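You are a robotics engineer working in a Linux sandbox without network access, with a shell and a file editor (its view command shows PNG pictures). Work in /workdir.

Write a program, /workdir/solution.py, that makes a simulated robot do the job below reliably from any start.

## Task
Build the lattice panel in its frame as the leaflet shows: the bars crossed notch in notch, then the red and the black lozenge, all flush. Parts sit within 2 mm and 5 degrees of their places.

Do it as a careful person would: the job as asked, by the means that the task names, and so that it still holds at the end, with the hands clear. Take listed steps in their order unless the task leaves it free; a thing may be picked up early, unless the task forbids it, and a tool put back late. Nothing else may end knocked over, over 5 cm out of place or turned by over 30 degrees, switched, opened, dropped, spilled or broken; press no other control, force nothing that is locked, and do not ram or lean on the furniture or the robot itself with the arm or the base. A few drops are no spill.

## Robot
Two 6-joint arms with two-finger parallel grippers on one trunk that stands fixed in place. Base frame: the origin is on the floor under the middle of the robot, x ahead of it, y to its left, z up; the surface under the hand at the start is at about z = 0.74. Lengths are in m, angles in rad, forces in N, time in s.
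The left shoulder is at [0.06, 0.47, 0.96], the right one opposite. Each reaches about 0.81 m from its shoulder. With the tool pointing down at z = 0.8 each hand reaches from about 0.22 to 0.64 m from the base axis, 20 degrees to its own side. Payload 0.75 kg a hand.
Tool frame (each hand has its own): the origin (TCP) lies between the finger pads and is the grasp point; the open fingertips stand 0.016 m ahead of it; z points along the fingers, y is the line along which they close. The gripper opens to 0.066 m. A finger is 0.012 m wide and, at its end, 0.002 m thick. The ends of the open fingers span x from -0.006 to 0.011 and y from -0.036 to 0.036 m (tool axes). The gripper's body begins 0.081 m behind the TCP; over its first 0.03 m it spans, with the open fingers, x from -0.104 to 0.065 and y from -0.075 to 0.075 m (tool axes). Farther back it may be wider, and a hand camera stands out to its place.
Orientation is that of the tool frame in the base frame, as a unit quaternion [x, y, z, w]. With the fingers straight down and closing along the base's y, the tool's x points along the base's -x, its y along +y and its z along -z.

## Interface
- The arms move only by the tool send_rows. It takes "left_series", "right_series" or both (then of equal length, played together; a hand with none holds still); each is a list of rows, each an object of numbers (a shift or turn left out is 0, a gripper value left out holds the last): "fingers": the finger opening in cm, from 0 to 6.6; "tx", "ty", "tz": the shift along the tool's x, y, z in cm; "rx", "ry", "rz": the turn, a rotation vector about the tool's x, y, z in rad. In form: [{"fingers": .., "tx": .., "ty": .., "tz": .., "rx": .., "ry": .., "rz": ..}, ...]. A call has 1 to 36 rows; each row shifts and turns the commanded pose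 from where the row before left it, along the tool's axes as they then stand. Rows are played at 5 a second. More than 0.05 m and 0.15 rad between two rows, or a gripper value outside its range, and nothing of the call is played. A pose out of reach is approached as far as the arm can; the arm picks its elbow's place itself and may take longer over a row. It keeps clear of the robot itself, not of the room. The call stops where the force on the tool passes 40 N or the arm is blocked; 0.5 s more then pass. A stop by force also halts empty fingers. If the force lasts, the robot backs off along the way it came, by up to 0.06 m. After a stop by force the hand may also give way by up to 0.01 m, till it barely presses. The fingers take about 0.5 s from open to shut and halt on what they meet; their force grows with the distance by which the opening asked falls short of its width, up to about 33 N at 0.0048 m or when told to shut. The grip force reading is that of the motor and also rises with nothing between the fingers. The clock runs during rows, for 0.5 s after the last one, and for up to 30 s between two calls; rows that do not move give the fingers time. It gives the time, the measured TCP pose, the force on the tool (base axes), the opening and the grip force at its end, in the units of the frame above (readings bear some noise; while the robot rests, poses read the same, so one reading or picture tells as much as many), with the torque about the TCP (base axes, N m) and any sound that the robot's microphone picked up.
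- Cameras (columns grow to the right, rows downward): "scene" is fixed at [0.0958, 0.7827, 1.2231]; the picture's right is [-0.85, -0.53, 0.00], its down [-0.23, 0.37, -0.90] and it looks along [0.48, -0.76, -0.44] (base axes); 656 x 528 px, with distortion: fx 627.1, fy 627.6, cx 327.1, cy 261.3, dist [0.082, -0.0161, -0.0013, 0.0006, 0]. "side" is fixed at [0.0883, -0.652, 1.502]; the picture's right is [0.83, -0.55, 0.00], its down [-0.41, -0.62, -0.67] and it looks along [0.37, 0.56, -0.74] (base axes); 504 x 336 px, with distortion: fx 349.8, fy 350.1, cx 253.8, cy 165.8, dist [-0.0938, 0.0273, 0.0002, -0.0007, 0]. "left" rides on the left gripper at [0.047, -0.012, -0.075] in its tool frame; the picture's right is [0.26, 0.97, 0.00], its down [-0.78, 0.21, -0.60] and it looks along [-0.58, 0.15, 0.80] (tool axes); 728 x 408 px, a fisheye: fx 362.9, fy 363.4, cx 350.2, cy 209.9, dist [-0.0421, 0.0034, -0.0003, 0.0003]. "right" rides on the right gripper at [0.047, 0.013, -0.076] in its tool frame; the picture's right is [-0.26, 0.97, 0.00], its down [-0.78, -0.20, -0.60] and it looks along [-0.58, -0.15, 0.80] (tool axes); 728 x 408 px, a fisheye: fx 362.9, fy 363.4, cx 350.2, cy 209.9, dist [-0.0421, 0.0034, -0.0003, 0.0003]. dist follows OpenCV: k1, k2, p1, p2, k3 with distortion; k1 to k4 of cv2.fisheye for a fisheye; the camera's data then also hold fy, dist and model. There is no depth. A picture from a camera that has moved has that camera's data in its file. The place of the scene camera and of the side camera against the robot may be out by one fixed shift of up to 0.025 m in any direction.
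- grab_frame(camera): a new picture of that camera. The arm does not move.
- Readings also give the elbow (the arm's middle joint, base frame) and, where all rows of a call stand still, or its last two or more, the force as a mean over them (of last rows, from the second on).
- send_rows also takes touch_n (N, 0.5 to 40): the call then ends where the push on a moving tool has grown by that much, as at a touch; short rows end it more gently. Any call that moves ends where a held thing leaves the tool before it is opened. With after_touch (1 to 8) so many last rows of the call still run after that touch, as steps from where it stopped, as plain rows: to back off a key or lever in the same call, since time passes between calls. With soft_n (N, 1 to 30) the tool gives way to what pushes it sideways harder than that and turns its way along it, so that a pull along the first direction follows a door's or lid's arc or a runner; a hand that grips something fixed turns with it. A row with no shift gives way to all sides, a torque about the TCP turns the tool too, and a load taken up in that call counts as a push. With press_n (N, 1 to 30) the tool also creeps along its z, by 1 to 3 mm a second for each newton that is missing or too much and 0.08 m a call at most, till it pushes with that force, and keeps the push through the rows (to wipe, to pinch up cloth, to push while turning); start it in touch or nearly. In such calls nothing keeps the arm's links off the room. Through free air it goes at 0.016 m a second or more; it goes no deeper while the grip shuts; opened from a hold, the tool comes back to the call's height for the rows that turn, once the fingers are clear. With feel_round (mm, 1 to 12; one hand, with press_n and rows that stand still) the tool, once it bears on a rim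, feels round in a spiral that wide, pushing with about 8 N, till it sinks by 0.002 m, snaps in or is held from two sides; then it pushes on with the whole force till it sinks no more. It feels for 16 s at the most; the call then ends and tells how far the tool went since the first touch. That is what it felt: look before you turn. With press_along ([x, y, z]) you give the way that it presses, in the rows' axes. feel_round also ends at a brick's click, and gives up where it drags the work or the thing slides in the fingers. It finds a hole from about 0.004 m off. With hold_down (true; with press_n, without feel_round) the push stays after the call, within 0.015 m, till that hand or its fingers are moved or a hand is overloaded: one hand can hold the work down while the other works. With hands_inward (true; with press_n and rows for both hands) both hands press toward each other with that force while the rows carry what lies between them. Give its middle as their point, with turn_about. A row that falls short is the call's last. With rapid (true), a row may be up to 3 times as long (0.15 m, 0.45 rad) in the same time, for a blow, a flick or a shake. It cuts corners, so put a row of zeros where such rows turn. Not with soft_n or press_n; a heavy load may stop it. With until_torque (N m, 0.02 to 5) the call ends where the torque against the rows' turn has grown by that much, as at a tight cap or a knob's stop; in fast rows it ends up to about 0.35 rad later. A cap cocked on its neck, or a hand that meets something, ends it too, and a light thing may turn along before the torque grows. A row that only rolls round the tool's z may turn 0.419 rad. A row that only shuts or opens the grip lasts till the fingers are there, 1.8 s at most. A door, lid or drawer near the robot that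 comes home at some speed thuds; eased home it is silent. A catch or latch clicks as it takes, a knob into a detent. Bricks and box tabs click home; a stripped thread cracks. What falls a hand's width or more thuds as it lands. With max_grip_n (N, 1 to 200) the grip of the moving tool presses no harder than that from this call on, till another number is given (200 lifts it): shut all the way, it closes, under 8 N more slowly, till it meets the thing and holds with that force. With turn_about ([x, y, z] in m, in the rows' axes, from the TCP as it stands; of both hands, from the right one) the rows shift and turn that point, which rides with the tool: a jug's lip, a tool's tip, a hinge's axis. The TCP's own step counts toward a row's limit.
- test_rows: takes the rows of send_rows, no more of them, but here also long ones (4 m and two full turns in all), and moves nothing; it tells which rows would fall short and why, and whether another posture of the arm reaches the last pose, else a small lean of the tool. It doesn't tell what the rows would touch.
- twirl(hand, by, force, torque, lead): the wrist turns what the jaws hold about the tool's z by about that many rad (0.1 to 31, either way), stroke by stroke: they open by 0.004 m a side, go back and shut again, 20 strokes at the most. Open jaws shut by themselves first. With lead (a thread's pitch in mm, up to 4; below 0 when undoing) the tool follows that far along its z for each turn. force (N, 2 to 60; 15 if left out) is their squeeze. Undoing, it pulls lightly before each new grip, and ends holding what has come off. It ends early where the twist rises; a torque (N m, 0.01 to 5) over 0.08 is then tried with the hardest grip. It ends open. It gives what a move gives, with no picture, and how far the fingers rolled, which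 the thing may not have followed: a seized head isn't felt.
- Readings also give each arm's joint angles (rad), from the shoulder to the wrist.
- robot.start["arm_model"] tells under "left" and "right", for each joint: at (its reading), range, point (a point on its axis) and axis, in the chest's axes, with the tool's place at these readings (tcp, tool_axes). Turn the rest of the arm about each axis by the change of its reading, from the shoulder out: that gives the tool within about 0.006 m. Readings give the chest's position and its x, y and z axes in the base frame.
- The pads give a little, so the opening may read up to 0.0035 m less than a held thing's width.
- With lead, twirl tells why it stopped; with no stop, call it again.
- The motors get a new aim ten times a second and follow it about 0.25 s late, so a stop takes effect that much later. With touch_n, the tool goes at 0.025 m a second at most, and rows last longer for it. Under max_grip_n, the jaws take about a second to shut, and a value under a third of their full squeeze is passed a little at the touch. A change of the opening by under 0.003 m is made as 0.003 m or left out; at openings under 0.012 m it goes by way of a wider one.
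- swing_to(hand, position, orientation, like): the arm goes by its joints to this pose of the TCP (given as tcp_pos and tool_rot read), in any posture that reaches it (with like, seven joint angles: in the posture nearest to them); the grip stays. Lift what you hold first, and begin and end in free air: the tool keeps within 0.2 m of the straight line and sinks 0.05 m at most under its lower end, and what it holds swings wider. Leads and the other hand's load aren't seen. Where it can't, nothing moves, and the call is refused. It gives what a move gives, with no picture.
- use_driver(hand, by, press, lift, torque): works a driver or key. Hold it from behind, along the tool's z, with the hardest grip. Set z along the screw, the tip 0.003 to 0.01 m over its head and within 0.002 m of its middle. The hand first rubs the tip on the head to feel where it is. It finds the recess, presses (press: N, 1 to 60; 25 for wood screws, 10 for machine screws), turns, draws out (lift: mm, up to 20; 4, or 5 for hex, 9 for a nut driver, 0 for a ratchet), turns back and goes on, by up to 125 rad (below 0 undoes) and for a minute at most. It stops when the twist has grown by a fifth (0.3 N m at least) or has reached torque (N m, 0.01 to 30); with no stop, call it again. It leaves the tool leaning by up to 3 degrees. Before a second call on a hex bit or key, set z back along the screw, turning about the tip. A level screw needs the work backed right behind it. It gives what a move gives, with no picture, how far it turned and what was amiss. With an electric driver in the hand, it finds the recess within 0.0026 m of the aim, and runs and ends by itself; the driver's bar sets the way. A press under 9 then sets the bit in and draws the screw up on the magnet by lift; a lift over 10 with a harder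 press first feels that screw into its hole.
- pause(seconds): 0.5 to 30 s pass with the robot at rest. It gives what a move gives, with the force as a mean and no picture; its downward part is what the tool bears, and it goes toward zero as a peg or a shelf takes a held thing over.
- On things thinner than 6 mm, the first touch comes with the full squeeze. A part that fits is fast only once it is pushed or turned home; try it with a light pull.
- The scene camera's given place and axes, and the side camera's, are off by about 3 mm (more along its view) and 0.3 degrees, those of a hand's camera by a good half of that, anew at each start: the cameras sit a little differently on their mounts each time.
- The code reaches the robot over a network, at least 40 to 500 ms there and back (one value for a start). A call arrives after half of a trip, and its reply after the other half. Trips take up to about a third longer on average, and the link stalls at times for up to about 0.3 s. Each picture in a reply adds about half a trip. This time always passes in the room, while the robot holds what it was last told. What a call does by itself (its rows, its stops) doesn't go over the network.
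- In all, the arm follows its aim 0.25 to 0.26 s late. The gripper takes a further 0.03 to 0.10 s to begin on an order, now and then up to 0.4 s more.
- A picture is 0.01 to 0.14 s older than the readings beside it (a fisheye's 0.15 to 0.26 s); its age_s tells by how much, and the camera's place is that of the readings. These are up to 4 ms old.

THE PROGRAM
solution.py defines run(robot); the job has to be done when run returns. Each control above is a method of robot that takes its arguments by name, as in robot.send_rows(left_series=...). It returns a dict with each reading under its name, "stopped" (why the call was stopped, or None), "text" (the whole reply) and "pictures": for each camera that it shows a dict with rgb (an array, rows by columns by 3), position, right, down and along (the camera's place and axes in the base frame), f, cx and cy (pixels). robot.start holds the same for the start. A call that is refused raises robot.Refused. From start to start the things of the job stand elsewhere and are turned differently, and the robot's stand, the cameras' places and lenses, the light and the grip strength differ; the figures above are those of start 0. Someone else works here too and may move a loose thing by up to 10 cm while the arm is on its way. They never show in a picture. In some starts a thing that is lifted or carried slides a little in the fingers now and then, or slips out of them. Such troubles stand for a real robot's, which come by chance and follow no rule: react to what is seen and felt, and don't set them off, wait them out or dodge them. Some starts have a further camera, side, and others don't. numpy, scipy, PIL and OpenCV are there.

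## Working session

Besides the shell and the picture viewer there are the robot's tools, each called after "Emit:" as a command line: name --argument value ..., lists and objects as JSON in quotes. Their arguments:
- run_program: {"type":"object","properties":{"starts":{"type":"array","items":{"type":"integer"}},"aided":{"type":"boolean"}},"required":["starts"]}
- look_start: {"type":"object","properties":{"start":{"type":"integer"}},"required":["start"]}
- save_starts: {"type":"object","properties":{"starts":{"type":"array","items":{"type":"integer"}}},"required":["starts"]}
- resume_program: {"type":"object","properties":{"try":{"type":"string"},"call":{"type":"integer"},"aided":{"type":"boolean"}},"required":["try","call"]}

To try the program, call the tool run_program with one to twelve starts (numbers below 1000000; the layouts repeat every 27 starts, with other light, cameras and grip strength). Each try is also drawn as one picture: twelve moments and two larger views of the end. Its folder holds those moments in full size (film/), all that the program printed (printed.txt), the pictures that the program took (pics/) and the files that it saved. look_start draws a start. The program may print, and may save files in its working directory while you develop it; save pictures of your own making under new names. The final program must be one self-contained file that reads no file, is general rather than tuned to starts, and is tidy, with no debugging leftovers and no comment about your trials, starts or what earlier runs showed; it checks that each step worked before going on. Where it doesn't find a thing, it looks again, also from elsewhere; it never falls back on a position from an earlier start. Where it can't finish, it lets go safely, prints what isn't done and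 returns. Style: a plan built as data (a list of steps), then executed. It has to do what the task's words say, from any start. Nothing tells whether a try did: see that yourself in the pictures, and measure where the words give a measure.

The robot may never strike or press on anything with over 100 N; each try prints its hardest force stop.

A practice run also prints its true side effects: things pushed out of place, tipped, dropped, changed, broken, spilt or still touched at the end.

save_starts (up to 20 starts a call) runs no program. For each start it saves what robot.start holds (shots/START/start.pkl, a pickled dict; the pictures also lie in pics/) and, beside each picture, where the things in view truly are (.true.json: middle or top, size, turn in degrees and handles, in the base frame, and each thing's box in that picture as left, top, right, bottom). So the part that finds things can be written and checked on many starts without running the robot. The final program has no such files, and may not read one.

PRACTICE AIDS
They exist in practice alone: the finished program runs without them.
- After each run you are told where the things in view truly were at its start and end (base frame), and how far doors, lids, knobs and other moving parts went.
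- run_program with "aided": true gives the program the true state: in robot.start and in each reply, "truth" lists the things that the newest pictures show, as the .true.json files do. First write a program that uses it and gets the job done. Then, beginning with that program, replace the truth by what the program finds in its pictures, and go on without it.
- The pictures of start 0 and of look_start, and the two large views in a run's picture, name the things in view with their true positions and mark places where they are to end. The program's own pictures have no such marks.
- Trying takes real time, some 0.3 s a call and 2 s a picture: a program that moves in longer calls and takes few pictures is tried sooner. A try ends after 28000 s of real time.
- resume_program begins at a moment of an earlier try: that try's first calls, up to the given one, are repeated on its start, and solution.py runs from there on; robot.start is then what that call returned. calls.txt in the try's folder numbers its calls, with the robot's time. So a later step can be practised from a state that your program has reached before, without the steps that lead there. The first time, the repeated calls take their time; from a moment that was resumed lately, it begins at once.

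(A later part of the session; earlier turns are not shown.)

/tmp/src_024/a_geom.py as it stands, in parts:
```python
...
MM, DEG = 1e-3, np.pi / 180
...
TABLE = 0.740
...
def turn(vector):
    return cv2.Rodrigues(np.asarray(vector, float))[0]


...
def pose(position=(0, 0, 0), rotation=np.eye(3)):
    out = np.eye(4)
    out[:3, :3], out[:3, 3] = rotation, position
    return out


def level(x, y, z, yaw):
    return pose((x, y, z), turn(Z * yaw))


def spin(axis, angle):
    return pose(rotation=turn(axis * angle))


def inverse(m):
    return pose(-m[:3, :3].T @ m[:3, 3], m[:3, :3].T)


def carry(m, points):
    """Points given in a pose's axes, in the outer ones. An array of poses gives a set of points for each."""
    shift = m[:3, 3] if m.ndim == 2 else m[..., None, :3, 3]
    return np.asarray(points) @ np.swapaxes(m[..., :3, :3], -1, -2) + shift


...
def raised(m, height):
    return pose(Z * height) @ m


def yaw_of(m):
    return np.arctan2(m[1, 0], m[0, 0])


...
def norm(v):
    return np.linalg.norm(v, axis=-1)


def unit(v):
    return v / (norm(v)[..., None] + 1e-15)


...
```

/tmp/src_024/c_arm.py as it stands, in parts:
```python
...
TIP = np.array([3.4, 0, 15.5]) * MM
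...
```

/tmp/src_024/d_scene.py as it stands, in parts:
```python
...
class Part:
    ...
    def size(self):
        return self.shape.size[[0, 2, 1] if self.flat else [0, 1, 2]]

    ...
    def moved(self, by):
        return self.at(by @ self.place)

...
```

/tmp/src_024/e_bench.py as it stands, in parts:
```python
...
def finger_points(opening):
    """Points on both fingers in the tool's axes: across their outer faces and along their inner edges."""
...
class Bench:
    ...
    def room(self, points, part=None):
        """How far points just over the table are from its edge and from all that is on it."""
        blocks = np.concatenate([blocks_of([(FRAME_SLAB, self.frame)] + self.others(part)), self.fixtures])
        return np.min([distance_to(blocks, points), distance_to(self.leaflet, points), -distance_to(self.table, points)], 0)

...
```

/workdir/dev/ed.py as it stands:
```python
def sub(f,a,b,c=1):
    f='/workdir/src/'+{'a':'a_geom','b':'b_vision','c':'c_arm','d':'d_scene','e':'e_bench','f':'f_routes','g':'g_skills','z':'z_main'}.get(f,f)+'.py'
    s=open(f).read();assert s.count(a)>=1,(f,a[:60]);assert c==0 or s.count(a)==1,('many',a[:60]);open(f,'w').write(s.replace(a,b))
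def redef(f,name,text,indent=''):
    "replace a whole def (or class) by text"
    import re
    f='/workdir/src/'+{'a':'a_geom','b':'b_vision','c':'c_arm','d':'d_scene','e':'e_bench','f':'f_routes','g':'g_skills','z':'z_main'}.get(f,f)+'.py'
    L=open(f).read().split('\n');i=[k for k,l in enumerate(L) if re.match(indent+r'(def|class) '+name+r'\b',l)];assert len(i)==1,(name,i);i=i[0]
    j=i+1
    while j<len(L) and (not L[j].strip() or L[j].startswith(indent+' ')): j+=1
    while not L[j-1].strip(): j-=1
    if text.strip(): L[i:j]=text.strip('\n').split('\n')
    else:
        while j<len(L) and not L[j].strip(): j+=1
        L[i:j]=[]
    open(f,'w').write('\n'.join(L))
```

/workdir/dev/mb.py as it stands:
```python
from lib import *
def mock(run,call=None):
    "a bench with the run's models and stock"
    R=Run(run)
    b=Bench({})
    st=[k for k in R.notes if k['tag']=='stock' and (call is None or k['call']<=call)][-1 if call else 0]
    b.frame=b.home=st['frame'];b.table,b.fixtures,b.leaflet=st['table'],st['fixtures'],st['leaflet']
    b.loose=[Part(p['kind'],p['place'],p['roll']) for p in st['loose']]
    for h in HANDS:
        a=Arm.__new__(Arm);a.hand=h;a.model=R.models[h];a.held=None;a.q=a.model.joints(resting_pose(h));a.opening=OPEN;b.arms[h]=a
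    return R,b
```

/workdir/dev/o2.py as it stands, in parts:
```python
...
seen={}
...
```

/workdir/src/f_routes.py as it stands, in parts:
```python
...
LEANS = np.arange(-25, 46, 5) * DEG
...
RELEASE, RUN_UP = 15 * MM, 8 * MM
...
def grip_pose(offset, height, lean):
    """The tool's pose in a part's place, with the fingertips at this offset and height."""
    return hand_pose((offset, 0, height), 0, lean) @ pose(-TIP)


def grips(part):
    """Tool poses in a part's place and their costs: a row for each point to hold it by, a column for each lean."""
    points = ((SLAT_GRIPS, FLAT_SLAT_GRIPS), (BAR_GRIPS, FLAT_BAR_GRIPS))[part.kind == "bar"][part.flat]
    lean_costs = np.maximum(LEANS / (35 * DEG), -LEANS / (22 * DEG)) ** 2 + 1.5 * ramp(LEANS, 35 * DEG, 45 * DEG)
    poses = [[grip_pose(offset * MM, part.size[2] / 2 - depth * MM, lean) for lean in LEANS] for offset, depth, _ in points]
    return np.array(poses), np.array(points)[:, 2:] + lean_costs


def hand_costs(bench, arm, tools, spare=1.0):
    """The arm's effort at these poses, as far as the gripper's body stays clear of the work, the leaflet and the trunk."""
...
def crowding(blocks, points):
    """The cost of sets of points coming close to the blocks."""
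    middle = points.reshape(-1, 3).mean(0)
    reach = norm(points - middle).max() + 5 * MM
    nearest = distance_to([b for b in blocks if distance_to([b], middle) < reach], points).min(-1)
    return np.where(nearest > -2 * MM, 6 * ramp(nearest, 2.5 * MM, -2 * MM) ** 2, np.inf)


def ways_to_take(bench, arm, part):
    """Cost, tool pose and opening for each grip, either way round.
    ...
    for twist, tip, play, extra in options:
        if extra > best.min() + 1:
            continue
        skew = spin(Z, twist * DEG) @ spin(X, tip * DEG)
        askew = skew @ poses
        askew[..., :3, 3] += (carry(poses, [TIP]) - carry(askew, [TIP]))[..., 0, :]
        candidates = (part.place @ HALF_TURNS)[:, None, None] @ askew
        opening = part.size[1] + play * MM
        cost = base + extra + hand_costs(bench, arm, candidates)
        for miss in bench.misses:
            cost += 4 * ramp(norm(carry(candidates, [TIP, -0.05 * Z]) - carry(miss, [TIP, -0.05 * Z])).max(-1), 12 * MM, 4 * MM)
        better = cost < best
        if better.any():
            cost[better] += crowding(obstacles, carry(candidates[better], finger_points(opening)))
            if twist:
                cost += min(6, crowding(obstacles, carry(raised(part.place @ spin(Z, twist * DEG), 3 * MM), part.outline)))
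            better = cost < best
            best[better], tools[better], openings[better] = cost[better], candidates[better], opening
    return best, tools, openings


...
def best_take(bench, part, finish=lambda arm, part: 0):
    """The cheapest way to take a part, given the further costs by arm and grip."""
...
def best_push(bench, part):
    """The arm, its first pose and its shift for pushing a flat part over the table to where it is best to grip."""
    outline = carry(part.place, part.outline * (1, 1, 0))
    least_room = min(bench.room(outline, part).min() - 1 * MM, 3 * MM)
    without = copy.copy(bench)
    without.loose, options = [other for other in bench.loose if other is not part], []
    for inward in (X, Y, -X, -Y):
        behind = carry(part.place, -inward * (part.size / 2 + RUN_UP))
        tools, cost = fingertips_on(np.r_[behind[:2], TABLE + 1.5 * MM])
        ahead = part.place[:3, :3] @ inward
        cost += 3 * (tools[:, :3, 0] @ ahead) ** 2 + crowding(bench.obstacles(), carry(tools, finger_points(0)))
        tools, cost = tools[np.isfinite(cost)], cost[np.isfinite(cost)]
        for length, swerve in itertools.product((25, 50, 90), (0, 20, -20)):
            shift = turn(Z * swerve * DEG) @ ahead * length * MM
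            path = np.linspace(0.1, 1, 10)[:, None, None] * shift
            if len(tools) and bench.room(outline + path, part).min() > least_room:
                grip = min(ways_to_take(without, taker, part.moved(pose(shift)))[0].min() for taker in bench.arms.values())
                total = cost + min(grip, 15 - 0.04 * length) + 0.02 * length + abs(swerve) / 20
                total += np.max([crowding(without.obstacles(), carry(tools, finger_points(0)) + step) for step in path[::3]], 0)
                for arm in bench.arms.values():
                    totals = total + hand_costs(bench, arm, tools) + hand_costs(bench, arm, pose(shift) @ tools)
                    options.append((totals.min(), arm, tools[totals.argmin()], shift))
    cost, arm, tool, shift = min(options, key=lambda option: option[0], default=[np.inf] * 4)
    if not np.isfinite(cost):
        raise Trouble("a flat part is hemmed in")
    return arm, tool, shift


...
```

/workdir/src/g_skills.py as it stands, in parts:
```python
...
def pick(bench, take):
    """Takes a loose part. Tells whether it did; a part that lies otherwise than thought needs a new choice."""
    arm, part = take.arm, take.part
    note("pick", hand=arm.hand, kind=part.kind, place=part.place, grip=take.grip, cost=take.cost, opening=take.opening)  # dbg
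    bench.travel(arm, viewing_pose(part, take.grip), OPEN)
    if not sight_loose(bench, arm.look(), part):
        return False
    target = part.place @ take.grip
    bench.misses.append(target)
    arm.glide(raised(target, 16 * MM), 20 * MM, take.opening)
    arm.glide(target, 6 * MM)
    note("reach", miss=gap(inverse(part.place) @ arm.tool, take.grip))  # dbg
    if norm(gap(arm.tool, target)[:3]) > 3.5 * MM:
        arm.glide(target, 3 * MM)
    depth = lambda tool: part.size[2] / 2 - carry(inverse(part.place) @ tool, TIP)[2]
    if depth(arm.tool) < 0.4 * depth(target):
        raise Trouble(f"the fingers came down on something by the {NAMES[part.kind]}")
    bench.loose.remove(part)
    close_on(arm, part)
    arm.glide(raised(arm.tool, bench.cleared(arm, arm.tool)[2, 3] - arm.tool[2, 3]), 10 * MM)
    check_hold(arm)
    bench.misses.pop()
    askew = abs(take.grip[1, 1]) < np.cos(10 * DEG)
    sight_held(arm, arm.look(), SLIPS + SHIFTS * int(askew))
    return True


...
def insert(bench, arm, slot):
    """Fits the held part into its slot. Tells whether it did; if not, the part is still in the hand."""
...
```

View /workdir/v/a.png

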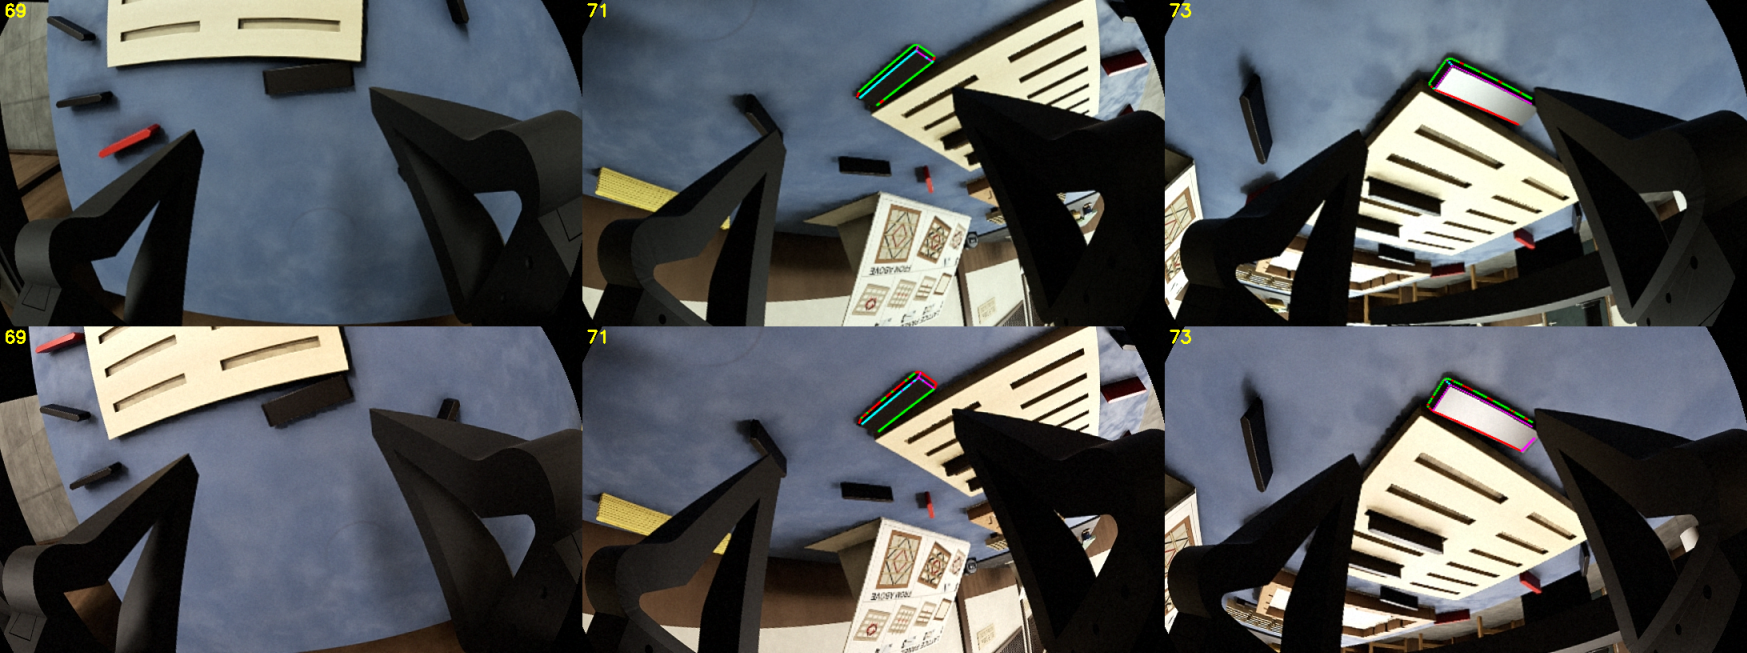

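```bash
cd /workdir && cat > /tmp/e7.py <<'EOF'
import sys; sys.path.insert(0,'dev')
from ed import *
sub('f','''    poses = [[grip_pose(offset * MM, part.size[2] / 2 - depth * MM, lean) for lean in LEANS] for offset, depth, _ in points]
''','''    lowest = 5 * MM * np.abs(np.sin(LEANS)) - part.size[2] / 2     # a leaning fingertip meets the floor with its corner
    poses = [[grip_pose(offset * MM, max(part.size[2] / 2 - depth * MM, low), lean) for lean, low in zip(LEANS, lowest)]
             for offset, depth, _ in points]
''')
sub('f','''        cost = base + extra + hand_costs(bench, arm, candidates)
''','''        cost = base + extra + hand_costs(bench, arm, candidates)
        if twist:
            turned = crowding(obstacles, carry(raised(part.place @ spin(Z, twist * DEG), 3 * MM), part.outline))
            cost += np.where(np.abs(carry(poses, [TIP])[..., 0, 0]) < 17 * MM, turned if part.flat else min(6, turned), np.inf)
''')
sub('f','''            if twist:
                cost += min(6, crowding(obstacles, carry(raised(part.place @ spin(Z, twist * DEG), 3 * MM), part.outline)))
            better = cost < best''','''            better = cost < best''')
sub('f','''        for length, swerve in itertools.product((25, 50, 90), (0, 20, -20)):
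            shift = turn(Z * swerve * DEG) @ ahead * length * MM
            path = np.linspace(0.1, 1, 10)[:, None, None] * shift
            if len(tools) and bench.room(outline + path, part).min() > least_room:
                grip = min(ways_to_take(without, taker, part.moved(pose(shift)))[0].min() for taker in bench.arms.values())
                total = cost + min(grip, 15 - 0.04 * length) + 0.02 * length + abs(swerve) / 20
''','''        for length in (25, 40, 55, 75, 100, 130, 165) if len(tools) else ():
            shifts = [turn(Z * swerve * DEG) @ ahead * length * MM for swerve in (0, 3, -3, 6, -6, 10, -10)]
            for shift in [shift for shift in shifts if bench.room(outline + shares * shift, part).min() > least_room][:1]:
                pushed = part.moved(pose(shift - 1.5 * RUN_UP * ahead))
                grip = min(ways_to_take(without, taker, pushed)[0].min() for taker in bench.arms.values())
                total = cost + min(grip, 15 - 0.04 * length) + 0.02 * length
''')
sub('f','''carry(tools, finger_points(0)) + step) for step in path[::3]], 0)''','''carry(tools, finger_points(0)) + share * shift) for share in shares], 0)''')
sub('f','''    without = copy.copy(bench)
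    without.loose, options''','''    without, shares = copy.copy(bench), np.linspace(0.1, 1, 10)[:, None, None]
    without.loose, options''')
sub('g','''    depth = lambda tool: part.size[2] / 2 - carry(inverse(part.place) @ tool, TIP)[2]
''','''    depth = lambda tool: part.size[2] / 2 - carry(inverse(part.place) @ tool, finger_points(0))[:, 2].min()
''')
EOF
python3 /tmp/e7.py; cat >> dev/o2.py <<'EOF'
for k,x,y,_ in bad:
    R,b=mock(seen[k]);p=min(b.loose,key=lambda p:norm(p.place[:2,3]/MM-(x,y)));p.roll=1;p.place=level(*p.place[:2,3],TABLE+3.5*MM,yaw_of(p.place));t=time.time()
    try:
        arm,tool,shift=best_push(b,p);p.place=pose(shift-unit(shift)*RUN_UP)@p.place;print(k,x,y,arm.hand,shift/MM,'lean %.0f'%(np.arccos(-tool[2,2].clip(-1,1))/DEG),'then %.1f'%best_take(b,p).cost,'%.0fs'%(time.time()-t))
    except Trouble as e: print(k,x,y,e)
EOF
./r dev/o2.py
```

```text
[0, 1, 2, 3, 4, 5, 6, 7, 8, 9, 10, 11, 12, 13, 14, 15, 16, 17, 18, 19, 20, 21, 22, 23, 24, 25, 26]
natural 14 pass [13.6  0.4]
natural 16 pass [9.  0.1]
natural 18 pass [8.5 0. ]
natural 19 pass [9.8 1.4]
natural 20 pass [9.1 0.8]
natural 21 pass [10.5  1.2]
natural 22 none [inf inf]
Counter({'pass': 215, 'lay': 22, 'none': 9})
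[(1, 692, -153, 64), (5, 578, -202, -89), (5, 605, -54, -40), (9, 594, -110, -45), (17, 573, -307, 89), (21, 407, -185, -3), (22, 446, -275, 0), (24, 538, -233, 3), (26, 786, -395, 37)]
1 692.0 -153.0 right [ 22.42 -11.07   0.  ] lean 40 then 5.7 1s
5 578.0 -202.0 right [  0.94 -74.99   0.  ] lean 40 then 0.1 1s
5 605.0 -54.0 right [15.97 19.23  0.  ] lean 40 then 30.0 0s
9 594.0 -110.0 right [28.36 28.21  0.  ] lean 40 then 5.9 1s
17 573.0 -307.0 right [ -1.43 -74.99   0.  ] lean 30 then 0.1 1s
21 407.0 -185.0 right [-74.89   4.04   0.  ] lean 10 then 0.1 1s
22 446.0 -275.0 right [-100.      0.67    0.  ] lean 10 then 0.1 1s
24 538.0 -233.0 right [-165.      0.21    0.  ] lean 0 then 0.2 1s
26 786.0 -395.0 right [19.87 15.17  0.  ] lean 40 then 30.0 1s
```

```bash
cd /workdir && ls && cat build.sh && wc -l src/*.py && ./build.sh && wc -l solution.py
```

```text
build.sh
dev
lib.py
pics
r
runs
shots
solution.py
src
start0
tt.py
v
#!/bin/bash
# build.sh [main.py] : dev build;  build.sh final : tidy build
cd /workdir
if [ "$1" = final ]; then cat src/[a-z]_*.py | grep -v '# dbg$' > solution.py
elif [ -n "$1" ]; then cat src/[a-y]_*.py $1 dev/wrap.py > solution.py
else cat src/[a-z]_*.py dev/wrap.py > solution.py; fi
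python3 -c "compile(open('solution.py').read(),'s','exec')"; wc -l solution.py
   138 src/a_geom.py
   525 src/b_vision.py
   154 src/c_arm.py
   190 src/d_scene.py
   166 src/e_bench.py
   330 src/f_routes.py
   406 src/g_skills.py
   186 src/z_main.py
  2095 total
2143 solution.py
2143 solution.py
```

```bash
cd /workdir && cat src/a_geom.py src/c_arm.py
```

```text
"""Builds the lattice panel: six notched bars, then the red and the black lozenge.

Poses are 4 x 4 matrices in the base frame. A part's x runs along it, y through its
thickness and z up; the frame's origin is the middle of its top.
"""
import copy
import functools
import itertools
from dataclasses import dataclass, field

import cv2
import numpy as np
from scipy.spatial.transform import Rotation

MM, DEG = 1e-3, np.pi / 180
X, Y, Z = np.eye(3)
HANDS = ("left", "right")

TABLE = 0.740
PANEL = TABLE + 24 * MM
PITCH = 58 * MM
FRAME_OUT, FRAME_IN = 132 * MM, 112 * MM


# ---------------------------------------------------------------- geometry

def turn(vector):
    return cv2.Rodrigues(np.asarray(vector, float))[0]


def rotvec(matrix):
    return Rotation.from_matrix(matrix).as_rotvec()


def pose(position=(0, 0, 0), rotation=np.eye(3)):
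    out = np.eye(4)
    out[:3, :3], out[:3, 3] = rotation, position
    return out


def level(x, y, z, yaw):
    return pose((x, y, z), turn(Z * yaw))


def spin(axis, angle):
    return pose(rotation=turn(axis * angle))


def inverse(m):
    return pose(-m[:3, :3].T @ m[:3, 3], m[:3, :3].T)


def carry(m, points):
    """Points given in a pose's axes, in the outer ones. An array of poses gives a set of points for each."""
    shift = m[:3, 3] if m.ndim == 2 else m[..., None, :3, 3]
    return np.asarray(points) @ np.swapaxes(m[..., :3, :3], -1, -2) + shift


def nudged(m, step):
    """Shifts a pose by step[:3] and turns it about its own origin by step[3:] (base axes)."""
    return pose(m[:3, 3] + step[:3], turn(step[3:]) @ m[:3, :3])


def gap(a, b):
    """The step that nudges b into a."""
    return np.r_[a[:3, 3] - b[:3, 3], rotvec(a[:3, :3] @ b[:3, :3].T)]


def raised(m, height):
    return pose(Z * height) @ m


def yaw_of(m):
    return np.arctan2(m[1, 0], m[0, 0])


def wrap(angle, period=2 * np.pi):
    return (angle + period / 2) % period - period / 2


def norm(v):
    return np.linalg.norm(v, axis=-1)


def unit(v):
    return v / (norm(v)[..., None] + 1e-15)


def spread(m, shift, tilt, about=None):
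    """Covariance of a step of m, given deviations along and about m's own axes."""
    axes = np.kron(np.eye(2), m[:3, :3])
    if about is not None:
        axes[:3, 3:] = np.cross(m[:3, :3].T, m[:3, 3] - about).T
    sigma = np.r_[np.ones(3) * shift * MM, np.ones(3) * tilt * DEG]
    return axes * sigma ** 2 @ axes.T


# ---------------------------------------------------------------- kinematics

UPPER_ARM, ELBOW_BEND, FOREARM, HAND_LENGTH = 0.30585, 0.196, 0.300, 0.1998
SHOULDER = {"left": np.array([0.06, 0.47, 0.96]), "right": np.array([0.06, -0.47, 0.96])}
POINTING_DOWN = spin(Y, np.pi)


def forward(hand, q):
    waist = turn(Z * q[0])
    elbow = SHOULDER[hand] + waist @ turn(Y * (q[1] + ELBOW_BEND))[:, 2] * UPPER_ARM
    forearm = waist @ turn(Y * (q[1] + q[2]))
    tool = forearm @ turn(Z * q[3]) @ turn(Y * q[4]) @ turn(Z * q[5])
    return pose(elbow + forearm[:, 2] * FOREARM + tool[:, 2] * HAND_LENGTH, tool)


def wrist_of(hand, tool):
    return tool[..., :3, 3] - tool[..., :3, 2] * HAND_LENGTH - SHOULDER[hand]


def joints(hand, tool):
    """The joint angles for a tool pose, or for an array of them."""
    w = wrist_of(hand, tool)
    bend = np.arccos(np.clip((norm(w) ** 2 - UPPER_ARM ** 2 - FOREARM ** 2) / (2 * UPPER_ARM * FOREARM), -1, 1))
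    waist = np.arctan2(w[..., 1], w[..., 0])
    lift = np.arctan2(norm(w[..., :2]), w[..., 2]) - np.arctan2(FOREARM * np.sin(bend), UPPER_ARM + FOREARM * np.cos(bend))
    (cw, sw), (cf, sf) = ((np.cos(angle)[..., None], np.sin(angle)[..., None]) for angle in (waist, lift + bend))
    x, y, z = (tool[..., k, :3] for k in range(3))
    outward, across = cw * x + sw * y, cw * y - sw * x
    under, along = cf * outward - sf * z, sf * outward + cf * z
    return np.stack([waist, lift - ELBOW_BEND, bend + ELBOW_BEND, np.arctan2(across[..., 2], under[..., 2]),
                     np.arccos(np.clip(along[..., 2], -1, 1)), np.arctan2(along[..., 1], -along[..., 0])], -1)


def hand_pose(position, yaw=0.0, lean=0.0, side=0.0):
    """Fingers down and the camera behind them; lean points them ahead, side to the left."""
    return level(*position, yaw) @ spin(X, side) @ spin(Y, -lean) @ POINTING_DOWN


def read_pose(reading, hand):
    return pose(reading[hand + "_tcp_pos"], Rotation.from_quat(reading[hand + "_tool_rot"]).as_matrix())


# ---------------------------------------------------------------- moving the arms

JOINT_RANGE = np.array([[-3.03, -1.7, 0.38, -3.0, 0.1, -3.03], [3.03, 1.222, 3.05, 3.0, 2.18, 3.03]])
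JOINT_MARGIN = np.array([0.05, 0.035, 0.05, 0.1, 0.04, 0.11])
REACH, FULL_REACH = 0.5945, 0.6025
STIFFNESS = np.array([43, 265, 227, 10.5, 37, 10.4])    # of the joints, in N m / rad
OPEN = 66 * MM
TIP = np.array([3.4, 0, 15.5]) * MM


class Trouble(Exception):
    """A step did not go as it should; the robot looks again and has another go."""


def within_reach(hand, tool, reach=REACH):
    """The pose itself, or the nearest one towards the shoulder that the wrist gets to."""
    w = wrist_of(hand, tool)
    level_reach = np.sqrt(reach ** 2 - w[2] ** 2)
    return pose(np.r_[w[:2] * min(0, level_reach / norm(w[:2]) - 1), 0]) @ tool


def between(a, b, count):
    step = gap(b, a)
    return [nudged(a, step * k / count) for k in range(1, count + 1)]


class Arm:
    """One arm. Its joints sag and stick, so every command leads the wanted angle by that much."""

    def __init__(self, robot, hand):
        self.robot, self.hand = robot, hand
        self.take(robot.start)
        self.aim = read_pose(robot.start, hand)
        self.given_mount = inverse(self.aim) @ camera_pose(robot.start["pictures"][hand])
        self.model = ArmModel(hand, self.given_mount)
        self.lead_error = np.zeros((2, 6))
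        self.held = None    # the Part in the fingers, with its place in the tool's axes

    def take(self, reading):
        self.q = joints(self.hand, read_pose(reading, self.hand))
        self.opening = reading[self.hand + "_grip_width"]
        self.stopped = reading["stopped"] or ("out of reach" if "out of reach" in reading["text"] else None)

    @property
    def tool(self):
        return self.model.tool(self.q)

    def effort(self, tools, spare=1.0):
        """How awkward each of these tool poses is for the arm; infinite where it is out of reach.

        Plans keep the whole margin to the arm's limits to spare, so that carrying them out may use some of it.
        """
        q, stretch = self.model.joints(tools), norm(wrist_of(self.hand, tools))
        low, high = JOINT_RANGE + np.outer((spare, -spare), JOINT_MARGIN)
        within = (stretch < FULL_REACH - spare * (FULL_REACH - REACH)) & ((q > low) & (q < high)).all(-1)
        cost = (ramp(stretch, REACH - 0.025, REACH) ** 2 + 0.4 * ramp(q[..., 1], 1.12, 1.19) ** 2
                + 2 * ramp(q[..., 4], 0.6, 0.14) ** 2 + ramp(np.abs(q[..., 3]), 1.0, 2.5) + (q[..., 5] / 3) ** 4
                + 0.4 * ramp(tools[..., 1, 1], 0.3, -1))
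        return np.where(within, cost, np.inf)

    def look(self):
        picture = self.robot.grab_frame(camera=self.hand)["pictures"][self.hand]
        view = View(self.hand, picture, self.opening, self.given_mount).calibrate(self.model)
        self.q = view.q
        return view

    def leads(self, q):
        """The command's lead on each joint while its angle falls, and while it rises."""
        upper, fore = np.sin(q[1] + ELBOW_BEND), np.sin(q[1] + q[2])
        middle = np.array([0, -1 - 17 * upper - 9 * fore, -6.5, 0, 0, 0])
        half = np.array([2.4, 11.5 + 7.5 * upper - 3 * fore, 6, 2.2, 3.5, 2.5])
        return np.array([middle - half, middle + half]) * 1e-3 + self.lead_error

    def jump(self, target):
        """Swings by the joints to a pose, which also sets the commanded pose anew."""
        q = self.model.joints(target)
        self.aim = forward(self.hand, q + self.leads(q).mean(0))
        self.take(self.robot.swing_to(hand=self.hand, position=self.aim[:3, 3].tolist(),
                                      orientation=Rotation.from_matrix(self.aim[:3, :3]).as_quat().tolist()))

    def rows_to(self, q):
        """The rows that take the command on to these joint angles, rounded so that the robot plays them exactly."""
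        aim = forward(self.hand, q)
        change, rows = gap(aim, self.aim), []
        for stage in between(self.aim, aim, 1 + int(max(norm(change[:3]) / 0.048, norm(change[3:]) / 0.143))):
            step = inverse(self.aim) @ stage
            shift, rotation = (step[:3, 3] * 100).round(2), rotvec(step[:3, :3]).round(3)
            self.aim = self.aim @ pose(shift / 100, turn(rotation))
            rows.append(dict(zip(("tx", "ty", "tz", "rx", "ry", "rz"), np.r_[shift, rotation].tolist())))
        return rows

    def follow(self, path, fingers=None, free=False):
        """Runs through true tool poses, one a row. In free air, it learns the leads from where it ends."""
        first = q = self.q
        lead = joints(self.hand, self.aim) - q
        rows = []
        for target in path:
            wanted = self.model.joints(within_reach(self.hand, target, FULL_REACH)).clip(*JOINT_RANGE)
            lead = np.clip(lead + 12 * (wanted - q), *self.leads(wanted))
            before, q = q, wanted
            rows += self.rows_to(q + lead)
        self.send(rows + [{}], fingers)
        if free:
            for j in np.flatnonzero((np.abs(self.q - first) > 3e-3) & (np.abs(q - before) > 1e-4) & (np.abs(q - self.q) < 0.015)):
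                edge = int(q[j] > before[j])
                self.lead_error[edge, j] += 0.12 * (lead[j] + q[j] - self.q[j] - self.leads(q)[edge, j])
        note("follow", hand=self.hand, first=first, before=before, wanted=q, lead=lead, got=self.q, edges=self.leads(q), free=free, n=len(rows), target=path[-1], tool=self.tool)  # dbg

    def send(self, rows, fingers=None):
        if fingers is not None:
            rows[0]["fingers"] = fingers * 100
        for k in range(0, len(rows), 36):
            self.take(self.robot.send_rows(**{self.hand + "_series": rows[k:k + 36]}))
            if self.stopped:
                self.aim = forward(self.hand, self.q)
                raise Trouble(f"the {self.hand} arm was stopped: {self.stopped}")

    def push(self, *forces):
        """Makes the fingertips push from where they are, with one force a row."""
        low, high = self.leads(self.q)
        tips = np.array([carry(forward(self.hand, self.q + step), TIP) for step in 1e-4 * np.eye(7, 6)])
        rows = []
        for force in forces:
            give = (tips[:6] - tips[6]) / 1e-4 @ force / STIFFNESS
            rows += self.rows_to(self.q + give + low + (high - low) * ramp(give, -2e-3, 2e-3))
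        self.send(rows)

    def stir(self, down, sideways, first):
        """Bears down while a side force goes round from its first direction, so that a part finds its way."""
        angles = np.arctan2(first[1], first[0]) + np.r_[0, np.linspace(0, 2 * np.pi, 9)]
        self.push(*[sideways * turn(Z * angle) @ X - down * Z for angle in angles], -down * Z)

    def set_fingers(self, opening):
        self.send([{}], opening)

    def glide(self, target, step=8 * MM, fingers=None, free=True):
        """A short straight move that slows down towards its end."""
        start = self.tool
        change = gap(target, start)
        count = 1 + int(1.5 * max(norm(change[:3]), norm(change[3:]) * 0.12) / step)
        self.follow([nudged(start, change * np.sin(np.pi / 2 * k / count)) for k in range(1, count + 1)], fingers, free)

    def route(self, start, target):
        """Poses from start to target: the wrist on a straight line, the hand turning as its joints allow."""
        qa, qb = self.model.joints(start), self.model.joints(target)
        span = max(norm(target[:3, 3] - start[:3, 3]) / 0.042, np.abs(qb - qa).max() / 0.14, norm(gap(target, start)[3:]) / 0.13)
        count = 2 + int(span * 1.15)
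        pace = np.minimum(np.minimum(np.arange(count) + 0.7, np.arange(count)[::-1] + 0.3), 2)
        path = []
        for t in np.cumsum(pace) / pace.sum():
            rotation = self.model.tool(qa + (qb - qa) * t)[:3, :3]
            path.append(within_reach(self.hand, pose(start[:3, 3] + (target[:3, 3] - start[:3, 3]) * t, rotation)))
        return path[:-1] + [target]
```

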